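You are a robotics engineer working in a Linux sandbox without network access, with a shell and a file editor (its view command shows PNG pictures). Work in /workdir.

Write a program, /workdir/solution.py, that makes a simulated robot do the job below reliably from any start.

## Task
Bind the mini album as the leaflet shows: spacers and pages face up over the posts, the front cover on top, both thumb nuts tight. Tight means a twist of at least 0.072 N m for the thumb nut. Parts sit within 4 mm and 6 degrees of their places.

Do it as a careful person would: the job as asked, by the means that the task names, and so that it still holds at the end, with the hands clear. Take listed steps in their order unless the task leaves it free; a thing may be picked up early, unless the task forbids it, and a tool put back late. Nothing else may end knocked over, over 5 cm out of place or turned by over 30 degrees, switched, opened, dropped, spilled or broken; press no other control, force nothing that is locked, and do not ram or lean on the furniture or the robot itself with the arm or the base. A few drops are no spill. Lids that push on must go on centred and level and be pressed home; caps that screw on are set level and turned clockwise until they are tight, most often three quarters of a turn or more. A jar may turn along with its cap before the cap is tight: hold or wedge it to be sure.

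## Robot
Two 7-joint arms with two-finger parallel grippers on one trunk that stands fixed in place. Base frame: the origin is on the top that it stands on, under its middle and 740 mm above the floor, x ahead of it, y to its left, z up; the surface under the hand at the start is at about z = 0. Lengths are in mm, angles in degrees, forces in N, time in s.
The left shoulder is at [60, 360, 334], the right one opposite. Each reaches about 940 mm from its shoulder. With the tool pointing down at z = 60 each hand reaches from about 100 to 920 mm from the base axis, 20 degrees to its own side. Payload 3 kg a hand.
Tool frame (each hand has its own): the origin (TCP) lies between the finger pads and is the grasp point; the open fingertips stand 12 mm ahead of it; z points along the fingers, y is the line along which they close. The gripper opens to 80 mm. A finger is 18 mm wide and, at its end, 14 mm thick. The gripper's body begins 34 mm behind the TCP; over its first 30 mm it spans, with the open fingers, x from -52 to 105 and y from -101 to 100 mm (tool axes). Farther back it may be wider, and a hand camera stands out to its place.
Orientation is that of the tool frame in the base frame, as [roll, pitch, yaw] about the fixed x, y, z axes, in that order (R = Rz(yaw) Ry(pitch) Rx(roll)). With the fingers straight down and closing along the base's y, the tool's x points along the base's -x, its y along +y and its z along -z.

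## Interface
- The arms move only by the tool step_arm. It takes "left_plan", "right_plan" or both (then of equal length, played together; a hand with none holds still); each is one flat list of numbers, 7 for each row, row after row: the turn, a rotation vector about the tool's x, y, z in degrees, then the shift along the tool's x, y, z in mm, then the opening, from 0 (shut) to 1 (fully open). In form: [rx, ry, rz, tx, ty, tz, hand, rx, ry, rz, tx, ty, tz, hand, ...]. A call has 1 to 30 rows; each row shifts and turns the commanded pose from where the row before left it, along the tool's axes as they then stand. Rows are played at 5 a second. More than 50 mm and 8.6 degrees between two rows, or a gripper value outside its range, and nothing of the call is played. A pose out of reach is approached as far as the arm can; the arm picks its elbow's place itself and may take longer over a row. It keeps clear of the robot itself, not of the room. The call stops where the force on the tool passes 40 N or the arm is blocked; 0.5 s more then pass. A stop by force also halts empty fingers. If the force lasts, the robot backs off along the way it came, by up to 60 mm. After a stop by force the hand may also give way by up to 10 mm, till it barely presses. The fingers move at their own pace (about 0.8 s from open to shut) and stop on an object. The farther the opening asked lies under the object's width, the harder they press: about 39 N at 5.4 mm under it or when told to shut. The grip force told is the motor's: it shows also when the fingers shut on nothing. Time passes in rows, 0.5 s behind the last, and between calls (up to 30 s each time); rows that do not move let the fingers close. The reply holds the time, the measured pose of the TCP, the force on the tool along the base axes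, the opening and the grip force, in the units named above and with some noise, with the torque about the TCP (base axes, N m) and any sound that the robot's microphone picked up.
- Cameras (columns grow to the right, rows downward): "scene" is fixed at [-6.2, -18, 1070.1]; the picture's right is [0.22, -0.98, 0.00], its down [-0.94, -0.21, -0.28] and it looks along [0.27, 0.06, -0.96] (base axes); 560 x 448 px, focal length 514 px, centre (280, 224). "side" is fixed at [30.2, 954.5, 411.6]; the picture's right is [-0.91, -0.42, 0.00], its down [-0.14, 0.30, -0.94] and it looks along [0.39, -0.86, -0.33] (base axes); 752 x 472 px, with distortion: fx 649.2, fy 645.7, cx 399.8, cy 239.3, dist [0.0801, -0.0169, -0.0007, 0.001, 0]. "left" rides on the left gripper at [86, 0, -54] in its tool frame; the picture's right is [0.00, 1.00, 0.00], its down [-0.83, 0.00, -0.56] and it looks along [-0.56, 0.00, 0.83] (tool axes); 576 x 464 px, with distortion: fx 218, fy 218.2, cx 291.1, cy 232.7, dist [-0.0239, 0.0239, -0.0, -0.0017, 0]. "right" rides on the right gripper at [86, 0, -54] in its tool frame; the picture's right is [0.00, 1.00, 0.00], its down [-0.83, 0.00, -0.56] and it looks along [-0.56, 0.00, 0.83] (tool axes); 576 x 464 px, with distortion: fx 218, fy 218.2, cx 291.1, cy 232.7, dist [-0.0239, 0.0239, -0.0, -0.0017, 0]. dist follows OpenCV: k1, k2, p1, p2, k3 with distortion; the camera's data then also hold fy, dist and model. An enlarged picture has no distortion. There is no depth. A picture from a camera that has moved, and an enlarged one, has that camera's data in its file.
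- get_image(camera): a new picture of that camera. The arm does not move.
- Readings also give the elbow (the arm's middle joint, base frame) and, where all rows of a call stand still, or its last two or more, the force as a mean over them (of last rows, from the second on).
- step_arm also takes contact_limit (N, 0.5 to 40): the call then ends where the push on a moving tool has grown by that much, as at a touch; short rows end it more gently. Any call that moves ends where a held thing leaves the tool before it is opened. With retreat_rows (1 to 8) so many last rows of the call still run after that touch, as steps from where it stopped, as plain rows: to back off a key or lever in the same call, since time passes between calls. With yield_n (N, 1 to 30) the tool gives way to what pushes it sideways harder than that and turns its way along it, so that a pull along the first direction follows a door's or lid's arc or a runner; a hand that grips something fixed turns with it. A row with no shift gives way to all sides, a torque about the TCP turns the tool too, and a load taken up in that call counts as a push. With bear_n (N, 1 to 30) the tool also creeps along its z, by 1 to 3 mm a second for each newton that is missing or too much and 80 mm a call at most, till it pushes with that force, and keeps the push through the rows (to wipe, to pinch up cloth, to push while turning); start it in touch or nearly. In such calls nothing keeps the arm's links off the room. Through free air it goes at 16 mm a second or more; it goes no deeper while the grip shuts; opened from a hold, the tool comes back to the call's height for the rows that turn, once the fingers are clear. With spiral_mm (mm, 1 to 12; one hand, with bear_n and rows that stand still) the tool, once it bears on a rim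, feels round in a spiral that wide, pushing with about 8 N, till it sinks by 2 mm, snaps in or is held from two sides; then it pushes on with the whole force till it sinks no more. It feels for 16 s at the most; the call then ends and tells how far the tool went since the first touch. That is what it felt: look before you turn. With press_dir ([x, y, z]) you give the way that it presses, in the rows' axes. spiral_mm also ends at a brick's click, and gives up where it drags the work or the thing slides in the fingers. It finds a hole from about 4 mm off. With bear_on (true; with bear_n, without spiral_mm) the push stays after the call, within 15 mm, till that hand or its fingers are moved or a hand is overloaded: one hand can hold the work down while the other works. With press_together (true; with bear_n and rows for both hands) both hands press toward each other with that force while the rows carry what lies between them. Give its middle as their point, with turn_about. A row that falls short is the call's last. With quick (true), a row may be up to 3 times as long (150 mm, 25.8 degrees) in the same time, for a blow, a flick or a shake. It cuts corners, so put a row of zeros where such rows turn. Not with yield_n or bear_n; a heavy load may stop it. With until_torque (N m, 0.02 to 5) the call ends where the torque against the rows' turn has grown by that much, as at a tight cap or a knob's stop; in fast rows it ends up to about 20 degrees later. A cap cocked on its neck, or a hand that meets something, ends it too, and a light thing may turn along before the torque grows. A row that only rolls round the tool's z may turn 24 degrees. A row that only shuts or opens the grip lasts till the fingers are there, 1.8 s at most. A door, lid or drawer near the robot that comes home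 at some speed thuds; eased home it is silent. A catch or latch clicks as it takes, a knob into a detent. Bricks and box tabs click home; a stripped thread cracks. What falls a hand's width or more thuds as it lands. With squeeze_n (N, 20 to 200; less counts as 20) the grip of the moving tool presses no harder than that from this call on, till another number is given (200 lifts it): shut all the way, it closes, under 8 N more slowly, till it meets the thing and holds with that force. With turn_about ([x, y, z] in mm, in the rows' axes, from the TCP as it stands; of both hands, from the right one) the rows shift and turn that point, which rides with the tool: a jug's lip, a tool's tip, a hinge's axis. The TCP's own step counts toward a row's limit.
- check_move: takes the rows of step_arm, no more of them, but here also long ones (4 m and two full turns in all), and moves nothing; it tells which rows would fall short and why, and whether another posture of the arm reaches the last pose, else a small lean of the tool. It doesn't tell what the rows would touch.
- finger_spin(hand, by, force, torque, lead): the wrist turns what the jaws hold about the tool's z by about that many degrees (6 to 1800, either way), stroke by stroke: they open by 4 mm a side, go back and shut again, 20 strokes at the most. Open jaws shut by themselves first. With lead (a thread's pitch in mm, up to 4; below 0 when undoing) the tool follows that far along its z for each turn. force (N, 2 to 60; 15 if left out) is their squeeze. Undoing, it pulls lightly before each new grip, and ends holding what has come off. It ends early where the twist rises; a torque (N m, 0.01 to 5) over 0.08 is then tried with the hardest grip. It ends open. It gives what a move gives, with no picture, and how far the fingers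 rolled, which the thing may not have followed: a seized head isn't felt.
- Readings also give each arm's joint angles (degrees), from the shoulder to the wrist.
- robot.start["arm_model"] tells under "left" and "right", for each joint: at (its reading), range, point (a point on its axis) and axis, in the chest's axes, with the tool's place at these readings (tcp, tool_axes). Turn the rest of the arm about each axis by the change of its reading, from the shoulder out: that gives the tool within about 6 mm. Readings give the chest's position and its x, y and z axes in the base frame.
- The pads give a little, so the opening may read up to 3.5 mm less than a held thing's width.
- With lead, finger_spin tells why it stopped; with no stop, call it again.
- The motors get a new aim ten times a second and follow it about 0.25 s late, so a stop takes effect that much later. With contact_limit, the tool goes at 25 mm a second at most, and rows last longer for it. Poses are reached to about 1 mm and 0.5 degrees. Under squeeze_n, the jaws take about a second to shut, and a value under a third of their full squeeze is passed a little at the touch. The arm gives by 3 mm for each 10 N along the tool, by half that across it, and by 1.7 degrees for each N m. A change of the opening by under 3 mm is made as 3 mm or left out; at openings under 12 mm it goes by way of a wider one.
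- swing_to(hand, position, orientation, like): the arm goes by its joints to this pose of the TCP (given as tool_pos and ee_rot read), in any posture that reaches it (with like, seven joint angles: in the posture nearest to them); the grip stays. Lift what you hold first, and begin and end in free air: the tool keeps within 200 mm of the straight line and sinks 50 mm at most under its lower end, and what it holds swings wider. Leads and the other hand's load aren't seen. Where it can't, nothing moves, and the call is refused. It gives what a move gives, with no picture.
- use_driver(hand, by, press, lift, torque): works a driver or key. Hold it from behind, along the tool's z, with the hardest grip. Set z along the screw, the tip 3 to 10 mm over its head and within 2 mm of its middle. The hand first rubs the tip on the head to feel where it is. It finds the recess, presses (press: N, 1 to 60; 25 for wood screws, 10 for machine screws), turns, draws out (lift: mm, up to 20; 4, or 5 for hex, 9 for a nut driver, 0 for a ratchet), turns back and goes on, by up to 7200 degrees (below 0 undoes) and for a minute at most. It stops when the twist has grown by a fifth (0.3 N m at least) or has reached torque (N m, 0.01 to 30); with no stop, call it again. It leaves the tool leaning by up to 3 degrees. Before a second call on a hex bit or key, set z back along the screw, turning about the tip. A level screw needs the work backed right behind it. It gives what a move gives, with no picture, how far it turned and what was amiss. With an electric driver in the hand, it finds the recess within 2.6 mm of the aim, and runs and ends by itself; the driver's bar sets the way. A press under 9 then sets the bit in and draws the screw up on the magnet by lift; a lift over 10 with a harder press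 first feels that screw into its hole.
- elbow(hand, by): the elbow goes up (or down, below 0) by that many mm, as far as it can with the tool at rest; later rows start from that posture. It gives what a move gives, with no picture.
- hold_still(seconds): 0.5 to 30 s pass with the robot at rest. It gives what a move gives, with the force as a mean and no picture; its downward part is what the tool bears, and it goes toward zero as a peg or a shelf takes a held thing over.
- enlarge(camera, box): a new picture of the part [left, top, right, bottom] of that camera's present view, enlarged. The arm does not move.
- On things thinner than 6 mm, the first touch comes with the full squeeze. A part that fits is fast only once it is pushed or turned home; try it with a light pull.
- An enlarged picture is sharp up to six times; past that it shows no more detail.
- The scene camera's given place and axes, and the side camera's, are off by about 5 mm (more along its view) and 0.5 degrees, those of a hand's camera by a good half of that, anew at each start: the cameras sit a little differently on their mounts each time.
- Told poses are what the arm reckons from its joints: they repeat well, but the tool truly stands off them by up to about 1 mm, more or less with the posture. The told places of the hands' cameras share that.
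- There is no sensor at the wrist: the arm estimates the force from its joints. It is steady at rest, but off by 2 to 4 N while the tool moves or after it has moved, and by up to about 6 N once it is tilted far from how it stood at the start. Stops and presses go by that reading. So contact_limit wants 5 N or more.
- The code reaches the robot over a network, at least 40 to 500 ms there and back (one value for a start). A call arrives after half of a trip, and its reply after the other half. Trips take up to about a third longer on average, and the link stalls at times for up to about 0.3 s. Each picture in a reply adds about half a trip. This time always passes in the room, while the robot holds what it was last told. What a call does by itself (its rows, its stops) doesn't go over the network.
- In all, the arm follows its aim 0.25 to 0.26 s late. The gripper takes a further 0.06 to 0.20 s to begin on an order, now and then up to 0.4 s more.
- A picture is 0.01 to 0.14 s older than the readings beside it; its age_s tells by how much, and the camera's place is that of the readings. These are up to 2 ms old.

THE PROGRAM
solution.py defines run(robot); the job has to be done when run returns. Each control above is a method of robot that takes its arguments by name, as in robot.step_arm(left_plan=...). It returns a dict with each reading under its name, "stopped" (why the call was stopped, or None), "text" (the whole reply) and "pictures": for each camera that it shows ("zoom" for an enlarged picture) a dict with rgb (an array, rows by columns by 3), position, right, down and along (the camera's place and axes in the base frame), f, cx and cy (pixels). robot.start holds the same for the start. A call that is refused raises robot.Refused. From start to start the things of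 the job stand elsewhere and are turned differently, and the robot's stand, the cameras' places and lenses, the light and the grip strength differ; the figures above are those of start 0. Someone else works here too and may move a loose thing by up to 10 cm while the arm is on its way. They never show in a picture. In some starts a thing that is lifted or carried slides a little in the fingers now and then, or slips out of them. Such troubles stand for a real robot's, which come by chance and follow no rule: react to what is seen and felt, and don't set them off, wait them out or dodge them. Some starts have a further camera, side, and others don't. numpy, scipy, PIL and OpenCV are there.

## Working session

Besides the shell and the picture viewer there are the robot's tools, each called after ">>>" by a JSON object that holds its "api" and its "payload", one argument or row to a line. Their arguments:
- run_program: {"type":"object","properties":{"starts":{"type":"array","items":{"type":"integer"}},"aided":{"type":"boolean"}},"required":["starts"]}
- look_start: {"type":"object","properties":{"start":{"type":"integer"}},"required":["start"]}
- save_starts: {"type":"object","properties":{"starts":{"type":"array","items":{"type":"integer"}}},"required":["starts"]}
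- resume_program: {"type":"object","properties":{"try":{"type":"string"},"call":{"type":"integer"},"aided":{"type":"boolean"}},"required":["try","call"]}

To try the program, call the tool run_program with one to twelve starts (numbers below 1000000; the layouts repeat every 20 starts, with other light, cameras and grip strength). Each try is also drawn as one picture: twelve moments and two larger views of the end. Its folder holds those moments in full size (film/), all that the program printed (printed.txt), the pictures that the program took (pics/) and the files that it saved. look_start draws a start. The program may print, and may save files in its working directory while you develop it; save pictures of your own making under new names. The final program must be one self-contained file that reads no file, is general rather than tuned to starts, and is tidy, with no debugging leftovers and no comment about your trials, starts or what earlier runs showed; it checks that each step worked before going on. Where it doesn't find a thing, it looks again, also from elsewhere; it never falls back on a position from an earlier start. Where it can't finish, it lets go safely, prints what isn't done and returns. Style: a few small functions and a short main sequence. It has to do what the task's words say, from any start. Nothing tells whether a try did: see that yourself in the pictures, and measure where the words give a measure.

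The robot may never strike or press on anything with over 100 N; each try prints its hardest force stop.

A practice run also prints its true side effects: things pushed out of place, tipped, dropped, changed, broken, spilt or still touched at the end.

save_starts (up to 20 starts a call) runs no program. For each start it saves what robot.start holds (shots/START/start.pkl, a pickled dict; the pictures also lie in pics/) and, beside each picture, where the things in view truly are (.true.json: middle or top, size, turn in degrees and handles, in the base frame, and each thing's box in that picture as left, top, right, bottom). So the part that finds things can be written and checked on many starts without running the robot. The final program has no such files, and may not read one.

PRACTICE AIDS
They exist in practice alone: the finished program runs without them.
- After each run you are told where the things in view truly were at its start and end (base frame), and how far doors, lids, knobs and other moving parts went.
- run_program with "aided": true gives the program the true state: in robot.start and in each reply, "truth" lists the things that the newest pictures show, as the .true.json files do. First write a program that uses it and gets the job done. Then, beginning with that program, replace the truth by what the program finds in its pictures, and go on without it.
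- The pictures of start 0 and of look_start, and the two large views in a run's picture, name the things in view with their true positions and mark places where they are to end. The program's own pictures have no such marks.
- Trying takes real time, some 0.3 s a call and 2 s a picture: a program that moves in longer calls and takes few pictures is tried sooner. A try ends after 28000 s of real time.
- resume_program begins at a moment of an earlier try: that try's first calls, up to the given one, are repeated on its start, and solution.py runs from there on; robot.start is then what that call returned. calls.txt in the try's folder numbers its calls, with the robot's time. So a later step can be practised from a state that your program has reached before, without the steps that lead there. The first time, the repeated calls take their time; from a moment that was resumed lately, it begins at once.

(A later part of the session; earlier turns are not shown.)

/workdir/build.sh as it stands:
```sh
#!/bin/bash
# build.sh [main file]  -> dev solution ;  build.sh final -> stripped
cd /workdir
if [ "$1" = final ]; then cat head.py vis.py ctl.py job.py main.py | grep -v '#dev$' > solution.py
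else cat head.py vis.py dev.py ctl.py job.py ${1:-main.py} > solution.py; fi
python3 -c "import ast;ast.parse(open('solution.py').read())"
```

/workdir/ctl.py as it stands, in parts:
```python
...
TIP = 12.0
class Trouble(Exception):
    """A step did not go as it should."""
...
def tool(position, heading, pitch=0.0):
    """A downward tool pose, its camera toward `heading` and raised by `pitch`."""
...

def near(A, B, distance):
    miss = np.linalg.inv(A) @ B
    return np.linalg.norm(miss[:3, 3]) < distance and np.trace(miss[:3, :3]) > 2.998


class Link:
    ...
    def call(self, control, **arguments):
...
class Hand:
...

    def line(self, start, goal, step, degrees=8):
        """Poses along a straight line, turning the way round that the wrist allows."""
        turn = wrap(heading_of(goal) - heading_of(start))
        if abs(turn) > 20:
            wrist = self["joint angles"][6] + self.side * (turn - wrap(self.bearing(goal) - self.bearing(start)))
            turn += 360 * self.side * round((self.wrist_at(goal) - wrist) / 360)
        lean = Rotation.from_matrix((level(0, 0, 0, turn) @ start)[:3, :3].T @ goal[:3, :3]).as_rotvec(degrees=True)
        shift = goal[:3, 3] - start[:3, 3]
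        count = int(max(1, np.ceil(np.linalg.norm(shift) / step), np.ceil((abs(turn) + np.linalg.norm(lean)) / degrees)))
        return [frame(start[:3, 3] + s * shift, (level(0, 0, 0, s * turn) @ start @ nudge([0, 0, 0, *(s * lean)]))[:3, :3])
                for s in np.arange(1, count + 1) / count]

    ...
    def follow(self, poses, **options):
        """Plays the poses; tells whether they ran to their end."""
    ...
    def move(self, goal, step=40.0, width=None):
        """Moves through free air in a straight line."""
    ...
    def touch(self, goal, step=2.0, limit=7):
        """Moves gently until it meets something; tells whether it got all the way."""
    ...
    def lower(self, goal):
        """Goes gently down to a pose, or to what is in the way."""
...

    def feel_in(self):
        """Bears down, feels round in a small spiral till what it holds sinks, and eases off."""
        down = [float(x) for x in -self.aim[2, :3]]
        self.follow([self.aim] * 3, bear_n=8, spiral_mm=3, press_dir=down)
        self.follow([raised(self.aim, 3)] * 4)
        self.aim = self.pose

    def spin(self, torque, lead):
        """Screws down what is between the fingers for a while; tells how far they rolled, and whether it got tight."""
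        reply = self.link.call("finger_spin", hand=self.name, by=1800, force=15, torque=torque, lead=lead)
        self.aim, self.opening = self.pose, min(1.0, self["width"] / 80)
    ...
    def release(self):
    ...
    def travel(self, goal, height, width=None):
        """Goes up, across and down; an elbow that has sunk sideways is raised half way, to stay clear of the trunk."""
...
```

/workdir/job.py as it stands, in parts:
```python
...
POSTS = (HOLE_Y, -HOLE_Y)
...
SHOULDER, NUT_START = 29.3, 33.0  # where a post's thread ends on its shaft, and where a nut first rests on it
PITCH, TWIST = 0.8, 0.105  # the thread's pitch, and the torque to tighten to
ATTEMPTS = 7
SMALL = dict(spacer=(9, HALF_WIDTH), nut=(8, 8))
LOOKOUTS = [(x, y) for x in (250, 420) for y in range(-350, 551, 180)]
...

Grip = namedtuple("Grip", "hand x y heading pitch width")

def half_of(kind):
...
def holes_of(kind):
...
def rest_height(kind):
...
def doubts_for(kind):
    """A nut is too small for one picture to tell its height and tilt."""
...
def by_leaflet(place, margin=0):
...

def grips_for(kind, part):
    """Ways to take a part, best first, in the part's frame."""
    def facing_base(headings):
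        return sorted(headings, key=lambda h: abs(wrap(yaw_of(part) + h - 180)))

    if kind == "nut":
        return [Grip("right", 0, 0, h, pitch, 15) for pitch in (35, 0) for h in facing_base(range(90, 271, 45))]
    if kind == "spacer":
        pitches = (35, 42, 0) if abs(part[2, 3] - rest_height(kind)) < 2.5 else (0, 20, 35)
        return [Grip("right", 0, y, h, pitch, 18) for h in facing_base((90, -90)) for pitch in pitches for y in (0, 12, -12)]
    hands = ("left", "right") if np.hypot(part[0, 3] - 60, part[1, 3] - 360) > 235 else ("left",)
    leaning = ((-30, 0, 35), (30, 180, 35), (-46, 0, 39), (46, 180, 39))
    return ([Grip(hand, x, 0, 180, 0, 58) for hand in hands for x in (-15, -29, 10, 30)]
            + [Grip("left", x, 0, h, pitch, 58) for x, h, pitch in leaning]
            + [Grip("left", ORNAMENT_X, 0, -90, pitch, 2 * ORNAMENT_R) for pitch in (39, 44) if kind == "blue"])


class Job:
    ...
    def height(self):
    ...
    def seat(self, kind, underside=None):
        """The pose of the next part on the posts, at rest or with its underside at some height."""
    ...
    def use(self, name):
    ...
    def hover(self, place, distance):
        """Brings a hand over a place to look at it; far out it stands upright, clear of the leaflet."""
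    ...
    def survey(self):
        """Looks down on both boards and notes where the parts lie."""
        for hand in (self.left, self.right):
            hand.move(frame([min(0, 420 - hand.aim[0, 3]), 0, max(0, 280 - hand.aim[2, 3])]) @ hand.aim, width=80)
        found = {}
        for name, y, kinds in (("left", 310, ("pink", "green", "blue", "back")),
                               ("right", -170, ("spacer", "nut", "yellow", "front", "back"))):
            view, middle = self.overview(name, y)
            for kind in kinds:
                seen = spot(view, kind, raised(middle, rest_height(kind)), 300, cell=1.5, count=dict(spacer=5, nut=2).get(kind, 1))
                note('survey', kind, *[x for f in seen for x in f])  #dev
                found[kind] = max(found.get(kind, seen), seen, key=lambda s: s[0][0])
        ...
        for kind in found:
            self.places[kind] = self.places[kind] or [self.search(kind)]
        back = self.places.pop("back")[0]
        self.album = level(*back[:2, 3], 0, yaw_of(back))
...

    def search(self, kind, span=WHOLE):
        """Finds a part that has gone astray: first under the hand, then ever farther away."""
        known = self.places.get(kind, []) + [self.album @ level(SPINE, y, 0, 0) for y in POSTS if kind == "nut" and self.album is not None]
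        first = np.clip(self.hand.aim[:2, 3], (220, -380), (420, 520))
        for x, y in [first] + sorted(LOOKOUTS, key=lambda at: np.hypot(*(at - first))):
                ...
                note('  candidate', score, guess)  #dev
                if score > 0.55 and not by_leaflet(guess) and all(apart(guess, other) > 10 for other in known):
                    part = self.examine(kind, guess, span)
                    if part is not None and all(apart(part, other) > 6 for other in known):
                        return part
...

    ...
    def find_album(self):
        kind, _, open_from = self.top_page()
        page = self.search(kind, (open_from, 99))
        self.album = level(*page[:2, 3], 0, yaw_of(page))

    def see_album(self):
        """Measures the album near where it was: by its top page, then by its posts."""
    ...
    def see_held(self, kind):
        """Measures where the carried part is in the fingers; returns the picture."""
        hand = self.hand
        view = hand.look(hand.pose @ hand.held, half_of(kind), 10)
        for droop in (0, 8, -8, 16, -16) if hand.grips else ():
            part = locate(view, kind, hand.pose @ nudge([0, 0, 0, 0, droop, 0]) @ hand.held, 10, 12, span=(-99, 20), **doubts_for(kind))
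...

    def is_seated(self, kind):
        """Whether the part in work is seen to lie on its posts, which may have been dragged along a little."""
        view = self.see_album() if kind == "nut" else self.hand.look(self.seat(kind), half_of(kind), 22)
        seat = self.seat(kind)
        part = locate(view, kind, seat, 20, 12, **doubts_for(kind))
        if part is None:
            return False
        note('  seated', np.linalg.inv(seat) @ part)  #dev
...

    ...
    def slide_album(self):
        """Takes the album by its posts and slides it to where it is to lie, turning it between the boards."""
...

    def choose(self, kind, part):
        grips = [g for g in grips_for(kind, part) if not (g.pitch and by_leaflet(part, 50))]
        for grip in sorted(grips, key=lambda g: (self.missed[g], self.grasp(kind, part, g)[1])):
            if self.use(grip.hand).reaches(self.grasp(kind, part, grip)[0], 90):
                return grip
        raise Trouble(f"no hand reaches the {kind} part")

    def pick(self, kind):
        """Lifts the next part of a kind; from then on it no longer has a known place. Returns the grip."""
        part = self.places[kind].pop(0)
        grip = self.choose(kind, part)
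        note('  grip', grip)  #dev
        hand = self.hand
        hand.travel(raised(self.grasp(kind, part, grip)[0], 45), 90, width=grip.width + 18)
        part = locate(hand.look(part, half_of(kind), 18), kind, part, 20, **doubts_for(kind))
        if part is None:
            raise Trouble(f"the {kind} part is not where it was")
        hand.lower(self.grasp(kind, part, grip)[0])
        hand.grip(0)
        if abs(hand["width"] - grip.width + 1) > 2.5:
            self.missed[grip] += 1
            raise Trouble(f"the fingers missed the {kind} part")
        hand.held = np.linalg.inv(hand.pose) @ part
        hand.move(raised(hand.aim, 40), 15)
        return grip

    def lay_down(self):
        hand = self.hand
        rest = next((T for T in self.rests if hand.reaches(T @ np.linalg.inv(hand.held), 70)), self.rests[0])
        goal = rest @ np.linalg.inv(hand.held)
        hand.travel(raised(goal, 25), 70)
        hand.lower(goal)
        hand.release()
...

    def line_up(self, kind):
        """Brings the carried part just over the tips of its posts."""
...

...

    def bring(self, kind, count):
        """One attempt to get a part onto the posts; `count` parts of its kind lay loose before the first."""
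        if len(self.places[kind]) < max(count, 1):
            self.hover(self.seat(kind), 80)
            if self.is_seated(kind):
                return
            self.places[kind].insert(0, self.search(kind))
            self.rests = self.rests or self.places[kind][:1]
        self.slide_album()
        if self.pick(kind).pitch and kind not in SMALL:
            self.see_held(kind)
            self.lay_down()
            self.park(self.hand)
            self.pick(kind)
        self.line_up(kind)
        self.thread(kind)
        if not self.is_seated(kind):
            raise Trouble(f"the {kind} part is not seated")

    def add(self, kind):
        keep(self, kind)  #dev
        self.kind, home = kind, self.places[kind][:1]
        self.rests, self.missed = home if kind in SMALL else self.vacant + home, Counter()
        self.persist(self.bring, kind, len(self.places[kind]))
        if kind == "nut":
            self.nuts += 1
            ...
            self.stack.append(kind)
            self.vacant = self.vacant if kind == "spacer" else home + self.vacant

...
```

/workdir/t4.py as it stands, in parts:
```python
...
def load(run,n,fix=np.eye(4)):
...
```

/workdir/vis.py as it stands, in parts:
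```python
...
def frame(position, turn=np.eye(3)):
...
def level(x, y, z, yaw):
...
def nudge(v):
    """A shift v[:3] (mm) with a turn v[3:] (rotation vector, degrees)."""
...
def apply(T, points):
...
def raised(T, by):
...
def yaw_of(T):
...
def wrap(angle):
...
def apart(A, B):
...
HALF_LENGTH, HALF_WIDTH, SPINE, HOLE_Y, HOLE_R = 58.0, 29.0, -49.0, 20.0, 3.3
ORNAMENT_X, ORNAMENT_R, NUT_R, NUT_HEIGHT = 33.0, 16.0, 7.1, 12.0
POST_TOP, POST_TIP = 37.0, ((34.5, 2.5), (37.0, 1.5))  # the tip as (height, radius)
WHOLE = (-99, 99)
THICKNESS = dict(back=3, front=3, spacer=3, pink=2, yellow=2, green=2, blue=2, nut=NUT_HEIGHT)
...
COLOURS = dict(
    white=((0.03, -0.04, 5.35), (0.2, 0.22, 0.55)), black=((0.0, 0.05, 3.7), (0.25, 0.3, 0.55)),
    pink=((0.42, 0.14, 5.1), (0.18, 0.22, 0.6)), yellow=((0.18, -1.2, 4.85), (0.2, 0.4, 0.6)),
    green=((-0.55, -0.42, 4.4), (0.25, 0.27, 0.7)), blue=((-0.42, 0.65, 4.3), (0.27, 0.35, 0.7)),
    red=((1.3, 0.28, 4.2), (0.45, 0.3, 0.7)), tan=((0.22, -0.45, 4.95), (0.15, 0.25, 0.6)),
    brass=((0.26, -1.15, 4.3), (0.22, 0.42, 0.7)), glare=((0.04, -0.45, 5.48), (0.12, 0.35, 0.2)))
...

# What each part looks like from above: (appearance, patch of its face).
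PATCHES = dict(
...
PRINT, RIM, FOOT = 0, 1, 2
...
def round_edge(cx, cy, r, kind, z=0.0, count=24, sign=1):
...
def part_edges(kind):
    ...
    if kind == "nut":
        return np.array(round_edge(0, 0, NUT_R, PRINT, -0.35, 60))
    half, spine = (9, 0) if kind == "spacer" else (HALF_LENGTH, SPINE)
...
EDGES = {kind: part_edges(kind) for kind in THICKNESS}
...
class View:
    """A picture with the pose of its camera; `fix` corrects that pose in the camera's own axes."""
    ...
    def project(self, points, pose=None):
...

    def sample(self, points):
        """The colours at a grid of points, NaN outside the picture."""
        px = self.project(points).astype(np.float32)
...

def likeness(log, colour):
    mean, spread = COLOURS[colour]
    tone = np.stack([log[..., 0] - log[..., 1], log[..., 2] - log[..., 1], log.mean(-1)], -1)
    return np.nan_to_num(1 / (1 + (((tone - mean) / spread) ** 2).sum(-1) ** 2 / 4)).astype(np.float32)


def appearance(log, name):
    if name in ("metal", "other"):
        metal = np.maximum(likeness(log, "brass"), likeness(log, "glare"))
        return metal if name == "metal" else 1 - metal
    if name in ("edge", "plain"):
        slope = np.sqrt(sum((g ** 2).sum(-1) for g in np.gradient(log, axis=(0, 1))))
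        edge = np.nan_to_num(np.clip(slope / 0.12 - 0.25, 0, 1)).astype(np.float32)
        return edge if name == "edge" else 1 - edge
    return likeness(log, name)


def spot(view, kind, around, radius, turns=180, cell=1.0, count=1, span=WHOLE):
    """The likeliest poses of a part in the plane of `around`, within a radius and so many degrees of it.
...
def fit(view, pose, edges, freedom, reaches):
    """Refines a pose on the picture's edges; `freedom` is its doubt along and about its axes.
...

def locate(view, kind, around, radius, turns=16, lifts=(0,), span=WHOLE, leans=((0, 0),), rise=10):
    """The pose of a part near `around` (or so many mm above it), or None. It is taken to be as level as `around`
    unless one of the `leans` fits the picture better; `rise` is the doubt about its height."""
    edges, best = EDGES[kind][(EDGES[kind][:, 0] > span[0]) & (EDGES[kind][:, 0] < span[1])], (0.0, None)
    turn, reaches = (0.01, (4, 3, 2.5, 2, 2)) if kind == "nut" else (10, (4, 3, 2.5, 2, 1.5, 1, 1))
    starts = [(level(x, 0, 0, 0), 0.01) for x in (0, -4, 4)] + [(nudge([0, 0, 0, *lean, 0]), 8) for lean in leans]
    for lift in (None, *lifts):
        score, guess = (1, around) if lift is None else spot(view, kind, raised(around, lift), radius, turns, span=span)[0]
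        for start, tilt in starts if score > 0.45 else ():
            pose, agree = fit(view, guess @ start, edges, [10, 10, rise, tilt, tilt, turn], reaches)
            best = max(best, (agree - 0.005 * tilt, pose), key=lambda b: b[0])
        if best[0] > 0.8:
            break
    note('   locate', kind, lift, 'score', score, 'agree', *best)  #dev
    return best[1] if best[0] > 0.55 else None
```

```bash
cd /workdir; cat > ed.py <<'EOF'
import re
class Ed:
    def __init__(s,f): s.f=f; s.s=open(f).read()
    def rep(s,a,b):
        assert s.s.count(a)==1,(s.s.count(a),a)
        s.s=s.s.replace(a,b); s.save()
    def method(s,name,new):
        i=s.s.index('    def %s('%name)
        m=re.search(r'\n\n(    (def |# ---|@)|\n)',s.s[i:])
        j=i+m.start()+1 if m else len(s.s)
        s.s=s.s[:i]+new.lstrip('\n')+s.s[j:]; s.save()
    def func(s,name,new):
        i=s.s.index('\ndef %s('%name)+1
        m=re.search(r'\n\n\n',s.s[i:])
        j=i+m.start()+1 if m else len(s.s)
        s.s=s.s[:i]+new.lstrip('\n')+s.s[j:]; s.save()
    def save(s): open(s.f,'w').write(s.s)
EOF
python3 - <<'EOF'
from ed import Ed
v=Ed('vis.py')
v.rep("        return np.array(round_edge(0, 0, NUT_R, PRINT, -0.35, 60))","        return np.array(round_edge(0, 0, NUT_R, PRINT, -0.35, 60) + round_edge(0, 0, NUT_R + 0.2, FOOT, -NUT_HEIGHT, 30))")
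v.rep('''    def sample(self, points):
        """The colours at a grid of points, NaN outside the picture."""''','''    def hide(self, corners):
        """Blanks out what a convex body covers."""
        cover = cv2.fillConvexPoly(np.zeros(self.rgb.shape[:2], np.uint8), cv2.convexHull(self.project(corners).astype(np.int32)), 1)
        self.rgb[cover > 0] = np.nan

    def sample(self, points):
        """The colours at a grid of points, NaN where the picture does not show them."""''')
v.func('likeness','''
def likeness(log, colour):
    mean, spread = COLOURS[colour]
    tone = np.stack([log[..., 0] - log[..., 1], log[..., 2] - log[..., 1], log.mean(-1)], -1)
    return 1 / (1 + (((tone - mean) / spread) ** 2).sum(-1) ** 2 / 4)
''')
v.func('appearance','''
def appearance(log, name):
    """How much each point of a picture (the logarithm of its colours) has some look, from 0 to 1."""
    if name in ("metal", "other"):
        share = np.maximum(likeness(log, "brass"), likeness(log, "glare"))
    elif name in ("edge", "plain"):
        share = np.clip(np.sqrt(sum((g ** 2).sum(-1) for g in np.gradient(log, axis=(0, 1)))) / 0.12 - 0.25, 0, 1)
    else:
        share = likeness(log, name)
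    share = np.nan_to_num(share, nan=0.3).astype(np.float32)
    return 1 - share if name in ("other", "plain") else share
''')
v.func('locate','''
def locate(view, kind, around, radius, turns=16, lifts=(0,), span=WHOLE, leans=((0, 0),), rise=10):
    """The pose of a part near `around` (or so many mm above it), or None. It is taken to be as level as `around`
    unless one of the `leans` fits the picture better; `rise` is the doubt about its height."""
    edges, best = EDGES[kind][(EDGES[kind][:, 0] > span[0]) & (EDGES[kind][:, 0] < span[1])], (0.0, None)
    turn, shifts, reaches, likely = 10, (0, -4, 4), (4, 3, 2.5, 2, 1.5, 1, 1), 0.45
    if kind == "nut":
        turn, shifts, reaches, likely = 0.01, (0,), (3, 2.5, 2, 2), 0.7
    starts = [(level(x, 0, 0, 0), 0.01) for x in shifts] + [(nudge([0, 0, 0, *lean, 0]), 8) for lean in leans]
    for lift in (None, *lifts):
        score, guess = (1, around) if lift is None else spot(view, kind, raised(around, lift), radius, turns, span=span)[0]
        for start, tilt in starts if score > likely else ():
            pose, agree = fit(view, guess @ start, edges, [10, 10, rise, tilt, tilt, turn], reaches)
            if agree - 0.005 * tilt > best[0] and spot(view, kind, pose, 2, 0, span=span)[0][0] > likely:
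                best = agree - 0.005 * tilt, pose
        if best[0] > 0.8:
            break
    note('   locate', kind, lift, 'colour', spot(view, kind, best[1], 2, 0, span=span)[0][0] if best[0] else -score, 'agree', *best)  #dev
    return best[1] if best[0] > 0.55 else None
''')
c=Ed('ctl.py')
c.method('look','''
    def look(self, pose, half, margin=0.0, between_fingers=False):
        """A picture of the hand's camera, enlarged on a rectangle about a pose, as a rule with the gripper blanked out."""
        corners = [[x * (half[0] + margin), y * (half[1] + margin), 0] for x in (-1, 1) for y in (-1, 1)]
        px = self.lens.project(apply(pose, corners), self.pose @ self.mount @ self.fix)
        size = np.array(self.lens.rgb.shape[1::-1])
        low = np.clip(px.min(0), 0, size - 100)
        window = [int(b) for b in (*low, *np.clip(px.max(0), low + 80, size))]
        view = View(self.link.call("enlarge", camera=self.name, box=window)["pictures"]["zoom"], self.fix)
        for block in () if between_fingers else gripper_blocks(self["width"] / 2):
            view.hide(apply(self.pose, block))
        return view
''')
c.rep('''def near(A, B, distance):''','''def gripper_blocks(half):
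    """The corners of the body, the pads and the knuckles of a gripper that is open by so much to each side."""
    pad = np.array([(x, half + y, z) for x in (-9.5, 9.5) for y in (0, 14) for z in (11.5, -9)])
    knuckle = np.array([(x, half + y, -8) for x in (-10, 10) for y in (4, 16)]
                       + [(x, y, -34) for x in (-13, 13) for y in (15 + 0.4 * half, 35 + 0.75 * half)])
    return [[(x, y, -34) for x in (19, -300) for y in (-200, 200)], pad, knuckle, pad * [1, -1, 1], knuckle * [1, -1, 1]]


def near(A, B, distance):''')
c.rep('''    def line(self, start, goal''','''    def cramped(self, T):
        """Whether the wrist comes so near the shoulder at this pose that the elbow has to swing out sideways."""
        way = [60, 360 * self.side, 334] - apply(T, [0, 0, -207])
        along = way @ T[:3, 2]
        return np.hypot(np.sqrt(way @ way - along ** 2) - 88, along) < 205

    def line(self, start, goal''')
c.method('feel_in','''
    def feel_in(self):
        """Bears down, feels round in a small spiral till what it holds sinks, and eases off; returns the lowest pose."""
        down = [float(x) for x in -self.aim[2, :3]]
        self.follow([self.aim] * 3, bear_n=8, spiral_mm=3, press_dir=down)
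        lowest = self.pose
        self.follow([raised(self.aim, 3)] * 4)
        self.aim = self.pose
        return lowest
''')
j=Ed('job.py')
j.rep('Grip = namedtuple("Grip", "hand x y heading pitch width")','''# Where a part is taken, in its own frame; its width there, the play of the open fingers and how deep their tips go.
Grip = namedtuple("Grip", "hand x y heading pitch width play depth")''')
j.func('grips_for','''
def grips_for(kind, part, height):
    """Ways to take a part that goes onto a stack of some height, best first."""
    def facing_base(headings):
        return sorted(headings, key=lambda h: abs(wrap(yaw_of(part) + h - 180)))

    depth = THICKNESS[kind] + np.clip(25 - height, 2.2, 5)
    if kind == "nut":
        return [Grip("right", 0, 0, h, pitch, 15, 18, 11) for pitch in (35, 0) for h in facing_base(range(90, 271, 45))]
    if kind == "spacer":
        pitches = (35, 42, 0) if abs(part[2, 3] - rest_height(kind)) < 2.5 else (0, 20, 35)
        return [Grip("right", 0, y, h, pitch, 18, 18, depth) for h in facing_base((90, -90)) for pitch in pitches for y in (0, 12, -12)]
    hands = ("left", "right") if np.hypot(part[0, 3] - 60, part[1, 3] - 360) > 235 else ("left",)
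    leaning = ((-30, 0, 35), (30, 180, 35), (-46, 0, 39), (46, 180, 39))
    return ([Grip(hand, x, 0, 180, 0, 58, 18, depth) for hand in hands for x in (-15, -29, 10, 30)]
            + [Grip("left", ORNAMENT_X, 0, facing_base((90, -90))[0], pitch, 2 * ORNAMENT_R, 8, 3) for pitch in (35, 42) if kind == "blue"]
            + [Grip("left", x, 0, h, pitch, 58, 18, depth) for x, h, pitch in leaning])
''')
j.rep("SMALL = dict(spacer=(9, HALF_WIDTH), nut=(8, 8))","SMALL = dict(spacer=(9, HALF_WIDTH), nut=(8, 8), post=(4, 4))")
j.method('grasp','''
    def grasp(self, part, grip):
        """The tool's pose for a grip, its fingertips above whatever lies under the part, and whether anything does."""
        over = part @ level(grip.x, grip.y, 0, grip.heading)
        swept = apply(over, [(x, side * y, 0) for x in (-9, -3, 3, 9) for side in (-1, 1)
                             for y in grip.width / 2 + np.linspace(0, grip.play / 2 + 14, 6)])
        things = [(k, T) for k, poses in self.places.items() for T in poses] + [("back", raised(self.album, self.height))]
        things += [("nut" if y in POSTS[:self.nuts] else "post", self.album @ level(SPINE, y, POST_TOP + 4, 0)) for y in POSTS]
        tops = [T[2, 3] for k, T in things if (abs(apply(np.linalg.inv(T), swept)[:, :2]) < half_of(k)).all(1).any()]
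        room = max(2.5, over[2, 3] - max(tops, default=-9))
        pitch = np.radians(grip.pitch)
        return over @ tool([0, 0, TIP * np.cos(pitch) + 9 * np.sin(pitch) - min(grip.depth, room)], 0, grip.pitch), room < grip.depth
''')
j.method('choose','''
    def choose(self, kind, part):
        def drawbacks(grip):
            pose, hindered = self.grasp(part, grip)
            return self.missed[grip], getattr(self, grip.hand).cramped(pose), hindered

        grips = [g for g in grips_for(kind, part, self.height) if not (g.pitch and by_leaflet(part, 50))]
        for grip in sorted(grips, key=drawbacks):
            if self.use(grip.hand).reaches(self.grasp(part, grip)[0], CLEAR):
                return grip
        raise Trouble(f"no hand reaches the {kind} part")
''')
j.method('pick','''
    def pick(self, kind):
        """Lifts the next part of a kind; from then on it no longer has a known place. Returns the grip."""
        part = self.places[kind].pop(0)
        grip = self.choose(kind, part)
        note('  grip', grip)  #dev
        hand = self.hand
        hand.travel(raised(self.grasp(part, grip)[0], 45), CLEAR, width=grip.width + grip.play)
        part = locate(hand.look(part, half_of(kind), 18), kind, part, 20, **doubts_for(kind))
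        if part is None:
            raise Trouble(f"the {kind} part is not where it was")
        hand.lower(self.grasp(part, grip)[0])
        hand.grip(0)
        if abs(hand["width"] - grip.width + 1) > 2.5:
            self.missed[grip] += 1
            raise Trouble(f"the fingers missed the {kind} part")
        held = np.linalg.inv(hand.pose) @ part
        hand.held = frame([0, -apply(held, [grip.x, grip.y, 0])[1], 0]) @ held
        hand.move(raised(hand.aim, 40), 15)
        return grip
''')
j.rep("ATTEMPTS = 7","CLEAR = 75.0  # a height at which a hand passes over everything\nATTEMPTS = 7")
j.rep("if hand.reaches(T @ np.linalg.inv(hand.held), 70))","if hand.reaches(T @ np.linalg.inv(hand.held), CLEAR))")
j.rep("hand.travel(raised(goal, 25), 70)","hand.travel(raised(goal, 25), CLEAR)")
j.rep("else home + self.vacant","else self.vacant + home")
j.rep("view = hand.look(hand.pose @ hand.held, half_of(kind), 10)","view = hand.look(hand.pose @ hand.held, half_of(kind), 10, between_fingers=True)")
j.rep('''        for droop in (0, 8, -8, 16, -16) if hand.grips else ():''','''        for droop in (0, 8, -8, 16, -16) if hand.grips else ():''')
j.rep('''    def line_up(self, kind):''','''    def gauge_nut(self):
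        """Stands the carried nut on the cover for a moment, which tells how deep it sits in the fingers."""
        hand, stand = self.hand, self.album @ level(SPINE + 25, POSTS[self.nuts] / 2, self.height + NUT_HEIGHT, 0)
        goal = frame(stand[:3, 3] - (hand.aim @ hand.held)[:3, 3]) @ hand.aim
        hand.move(raised(goal, 12), 20)
        if hand.touch(raised(goal, -8)):
            raise Trouble("the nut is not felt in the fingers")
        nut = hand.pose @ hand.held
        note('  gauge', stand[2, 3] - nut[2, 3])  #dev
        hand.held = np.linalg.inv(hand.pose) @ raised(nut, stand[2, 3] - nut[2, 3])
        hand.move(raised(hand.aim, 18), 20)

    def line_up(self, kind):''')
j.rep('''        self.see_album()
        hand.move(over(POST_TOP + 15), 20)
''','''        self.see_album()
        if kind == "nut":
            self.gauge_nut()
        hand.move(over(POST_TOP + 15), 20)
''')
j.method('thread','''
    def underside(self, kind, pose):
        """The height over the table of the carried part's underside at its holes, for a pose of the tool."""
        return apply(pose @ self.hand.held, holes_of(kind))[2] - THICKNESS[kind] - self.album[2, 3]

    def thread(self, kind):
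        """Lowers the carried layer over the posts as far as the fingers allow."""
        hand = self.hand
        tips = -apply(np.linalg.inv(hand.held), [[-9, 0, TIP], [9, 0, TIP]])[:, 2].min() - THICKNESS[kind]
        end = self.height + max(0.5, tips + (1.2 if kind == "spacer" else -1.8))
        free = hand.touch(raised(hand.aim, end - self.underside(kind, hand.pose)))
        lowest = self.underside(kind, hand.pose)
        for _ in range(3):
            note('  underside', lowest, end, free)  #dev
            if lowest < SHOULDER - (1.3 if free else 3.5):
                break
            lowest, free = self.underside(kind, hand.feel_in()), True
        if lowest > POST_TOP - 3:
            raise Trouble(f"the {kind} part does not go onto the posts")
        if self.underside(kind, hand.pose) < end - 0.5:
            hand.move(raised(hand.aim, end - self.underside(kind, hand.pose)))

    def set_nut(self):
        """Lowers the carried nut till it rests on its post's thread."""
        hand = self.hand
        hand.touch(raised(hand.aim, self.height - 4 - self.underside("nut", hand.pose)))
        lowest = self.underside("nut", hand.pose)
        for _ in range(2):
            note('  underside', lowest, 'nut')  #dev
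            if lowest > (NUT_START + POST_TOP) / 2:
                lowest = self.underside("nut", hand.feel_in())
        if not NUT_START - 2.5 < lowest < POST_TOP - 1.2:
            raise Trouble("the nut does not go onto its post")
''')
j.method('bring','''
    def bring(self, kind, count):
        """One attempt to get a part onto the posts; `count` parts of its kind lay loose before the first."""
        if len(self.places[kind]) < max(count, 1):
            lost_at = self.hand.aim
            self.hover(self.seat(kind), 80)
            if self.is_seated(kind):
                return
            self.places[kind].insert(0, self.search(kind, lost_at))
            self.rests = self.rests or self.places[kind][:1]
        self.slide_album()
        if self.pick(kind).pitch and kind not in SMALL:
            self.see_held(kind)
            self.lay_down()
            self.pick(kind)
        self.line_up(kind)
        if kind == "nut":
            self.set_nut()
        else:
            self.thread(kind)
        self.hand.release()
        self.hand.move(raised(self.hand.aim, 55), 20)
        if not self.is_seated(kind):
            raise Trouble(f"the {kind} part is not seated")
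''')
j.rep('''    def search(self, kind, span=WHOLE):
        """Finds a part that has gone astray: first under the hand, then ever farther away."""''','''    def search(self, kind, start, span=WHOLE):
        """Finds a part that has gone astray: first round a place, then ever farther away."""''')
j.rep("first = np.clip(self.hand.aim[:2, 3], (220, -380), (420, 520))","first = np.clip(start[:2, 3], (220, -380), (420, 520))")
j.rep("[self.search(kind)]","[self.search(kind, self.hand.aim)]")
j.rep("self.search(kind, (open_from, 99))","self.search(kind, self.album, (open_from, 99))")
j.rep("if score > 0.55 and not by_leaflet(guess) and all(apart(guess, other) > 10 for other in known):","if score > (0.7 if kind == \"nut\" else 0.55) and not by_leaflet(guess) and all(apart(guess, other) > 3 for other in known):")
j.rep("all(apart(part, other) > 6 for other in known)","all(apart(part, other) > 6 for other in known)")
EOF
./build.sh; grep -n "park(self.hand)" job.py; cat > t9.py <<'EOF'
exec(open('ov.py').read())
import glob
def note(*a): print(*[ (np.round(x[:3,3],1).tolist(),round(float(yaw_of(x)),1)) if isinstance(x,np.ndarray) else round(x,2) if isinstance(x,float) else x for x in a])
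def S(run): return pickle.load(open(sorted(glob.glob('runs/%s/state_*.pkl'%run))[-1],'rb'))[2]
def L(run,n,w,h=1):
    s=S(run)[h]; v=load(run,n,s['fix']); T=v.told@np.linalg.inv(s['mount'])
    for b in gripper_blocks(w/2) if w else (): v.hide(apply(T,b))
    return v
kw=dict(span=(-99,20),leans=(),rise=1)
locate(L('030_start5',343,14.3),'front',level(335,-17,29,2),20,**kw)
locate(L('031_start15',372,30),'front',level(342,2,29,-3),20,**kw)
locate(L('031_start1',382,30),'front',level(344,-21,29,2),20,**kw)
locate(L('031_start5',339,27),'front',level(333,-15,29,2),20,**kw)
locate(L('031_start0',356,27),'front',level(333,-25,29,11),20,**kw)
locate(L('031_start15',341,27),'front',level(342,2,29,-7),20,32,**kw)
nk=dict(leans=(),rise=.2)
locate(L('031_start0',347,0),'nut',level(280.2,-15.2,63.6,11),10,**nk)
locate(L('031_start15',327,0),'nut',level(297.6,28,63.1,11),10,**nk)
locate(L('031_start0',339,33),'nut',level(413,-278,18,11),20,**nk)
locate(L('031_start0',363,80),'nut',level(388,-7,18,0),30,lifts=(0,-12,12,24),leans=())
locate(L('031_start9',226,80),'blue',level(336.8,89.5,24,-91),20)
locate(L('031_start9',226,80),'green',level(336.8,89.5,19,-91),20)
locate(L('031_start9',218,50,0),'blue',level(211,346,16,-91),20)
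EOF
python3 t9.py
```

```text
   locate front 0 colour 0.74 agree 0.76 ([331.3, -18.5, 29.0], 2.5)
   locate front 0 colour 0.78 agree 0.77 ([341.1, -0.9, 28.0], -5.0)
   locate front 0 colour 0.77 agree 0.6 ([344.4, -21.4, 29.0], 2.0)
   locate front 0 colour 0.6 agree 0.73 ([333.0, -15.3, 28.7], 1.8)
   locate front 0 colour 0.75 agree 0.66 ([326.9, -27.6, 28.1], 13.1)
   locate front 0 colour 0.66 agree 0.83 ([350.8, 17.8, 28.5], 21.0)
   locate nut 0 colour 0.85 agree 0.69 ([280.3, -14.5, 63.6], 11.0)
   locate nut 0 colour 0.92 agree 0.77 ([296.3, 28.3, 63.1], 11.0)
   locate nut 0 colour 0.96 agree 0.96 ([411.9, -273.1, 18.0], 11.0)
   locate nut 24 colour -0.46 agree 0.0 None
   locate blue 0 colour -0.08 agree 0.0 None
   locate green 0 colour 0.99 agree 0.7 ([336.8, 89.5, 20.7], -90.8)
   locate blue None colour 0.8 agree 0.95 ([211.6, 348.0, 17.2], -91.0)
```

```bash
cd /workdir && ls && wc -l vis.py dev.py ctl.py job.py main.py solution.py && cat build.sh && cat main.py
```

```text
_res.py
b1.py
b2.py
b3.py
b4.py
b5.py
b6.py
b7.py
b8.py
b9.py
base.py
build.sh
col.py
ctl.py
dev.py
ed.py
ev.sh
head.py
job.py
lg.sh
main.py
mkres.py
mont.py
old
ov.py
pics
runs
shots
solution.py
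start0
t1.py
t2.py
t3.py
t4.py
t5.py
t6.py
t7.py
t8.py
t9.py
tr.py
v
vis.py
vt.py
   336 vis.py
    31 dev.py
   214 ctl.py
   465 job.py
    25 main.py
  1071 solution.py
  2142 total
#!/bin/bash
# build.sh [main file]  -> dev solution ;  build.sh final -> stripped
cd /workdir
if [ "$1" = final ]; then cat head.py vis.py ctl.py job.py main.py | grep -v '#dev$' > solution.py
else cat head.py vis.py dev.py ctl.py job.py ${1:-main.py} > solution.py; fi
python3 -c "import ast;ast.parse(open('solution.py').read())"


def run(robot):
    job = Job(robot)
    try:
        job.persist(job.survey)
        for name in ("left", "right"):
            job.persist(job.calibrate, name)
        for kind in LAYERS:
            job.add(kind)
        job.persist(job.find_wedge)
        for post in POSTS:
            job.add("nut")
            keep(job, 'tighten')  #dev
            job.persist(job.tighten, post)
        job.persist(job.tighten, POSTS[0])
        print("The album is bound.")
    except Trouble as trouble:
        missing = LAYERS[len(job.stack) - 1:] + ("nut",) * (len(POSTS) - job.nuts)
        print(f"Not done: {trouble}. Not on the posts: {', '.join(missing) or 'nothing'}. The nuts are not both tight.")
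    for step in (job.let_go, lambda: job.park(job.hand)):
        try:
            step()
        except Trouble as trouble:
            print(f"While clearing the hands: {trouble}.")
```

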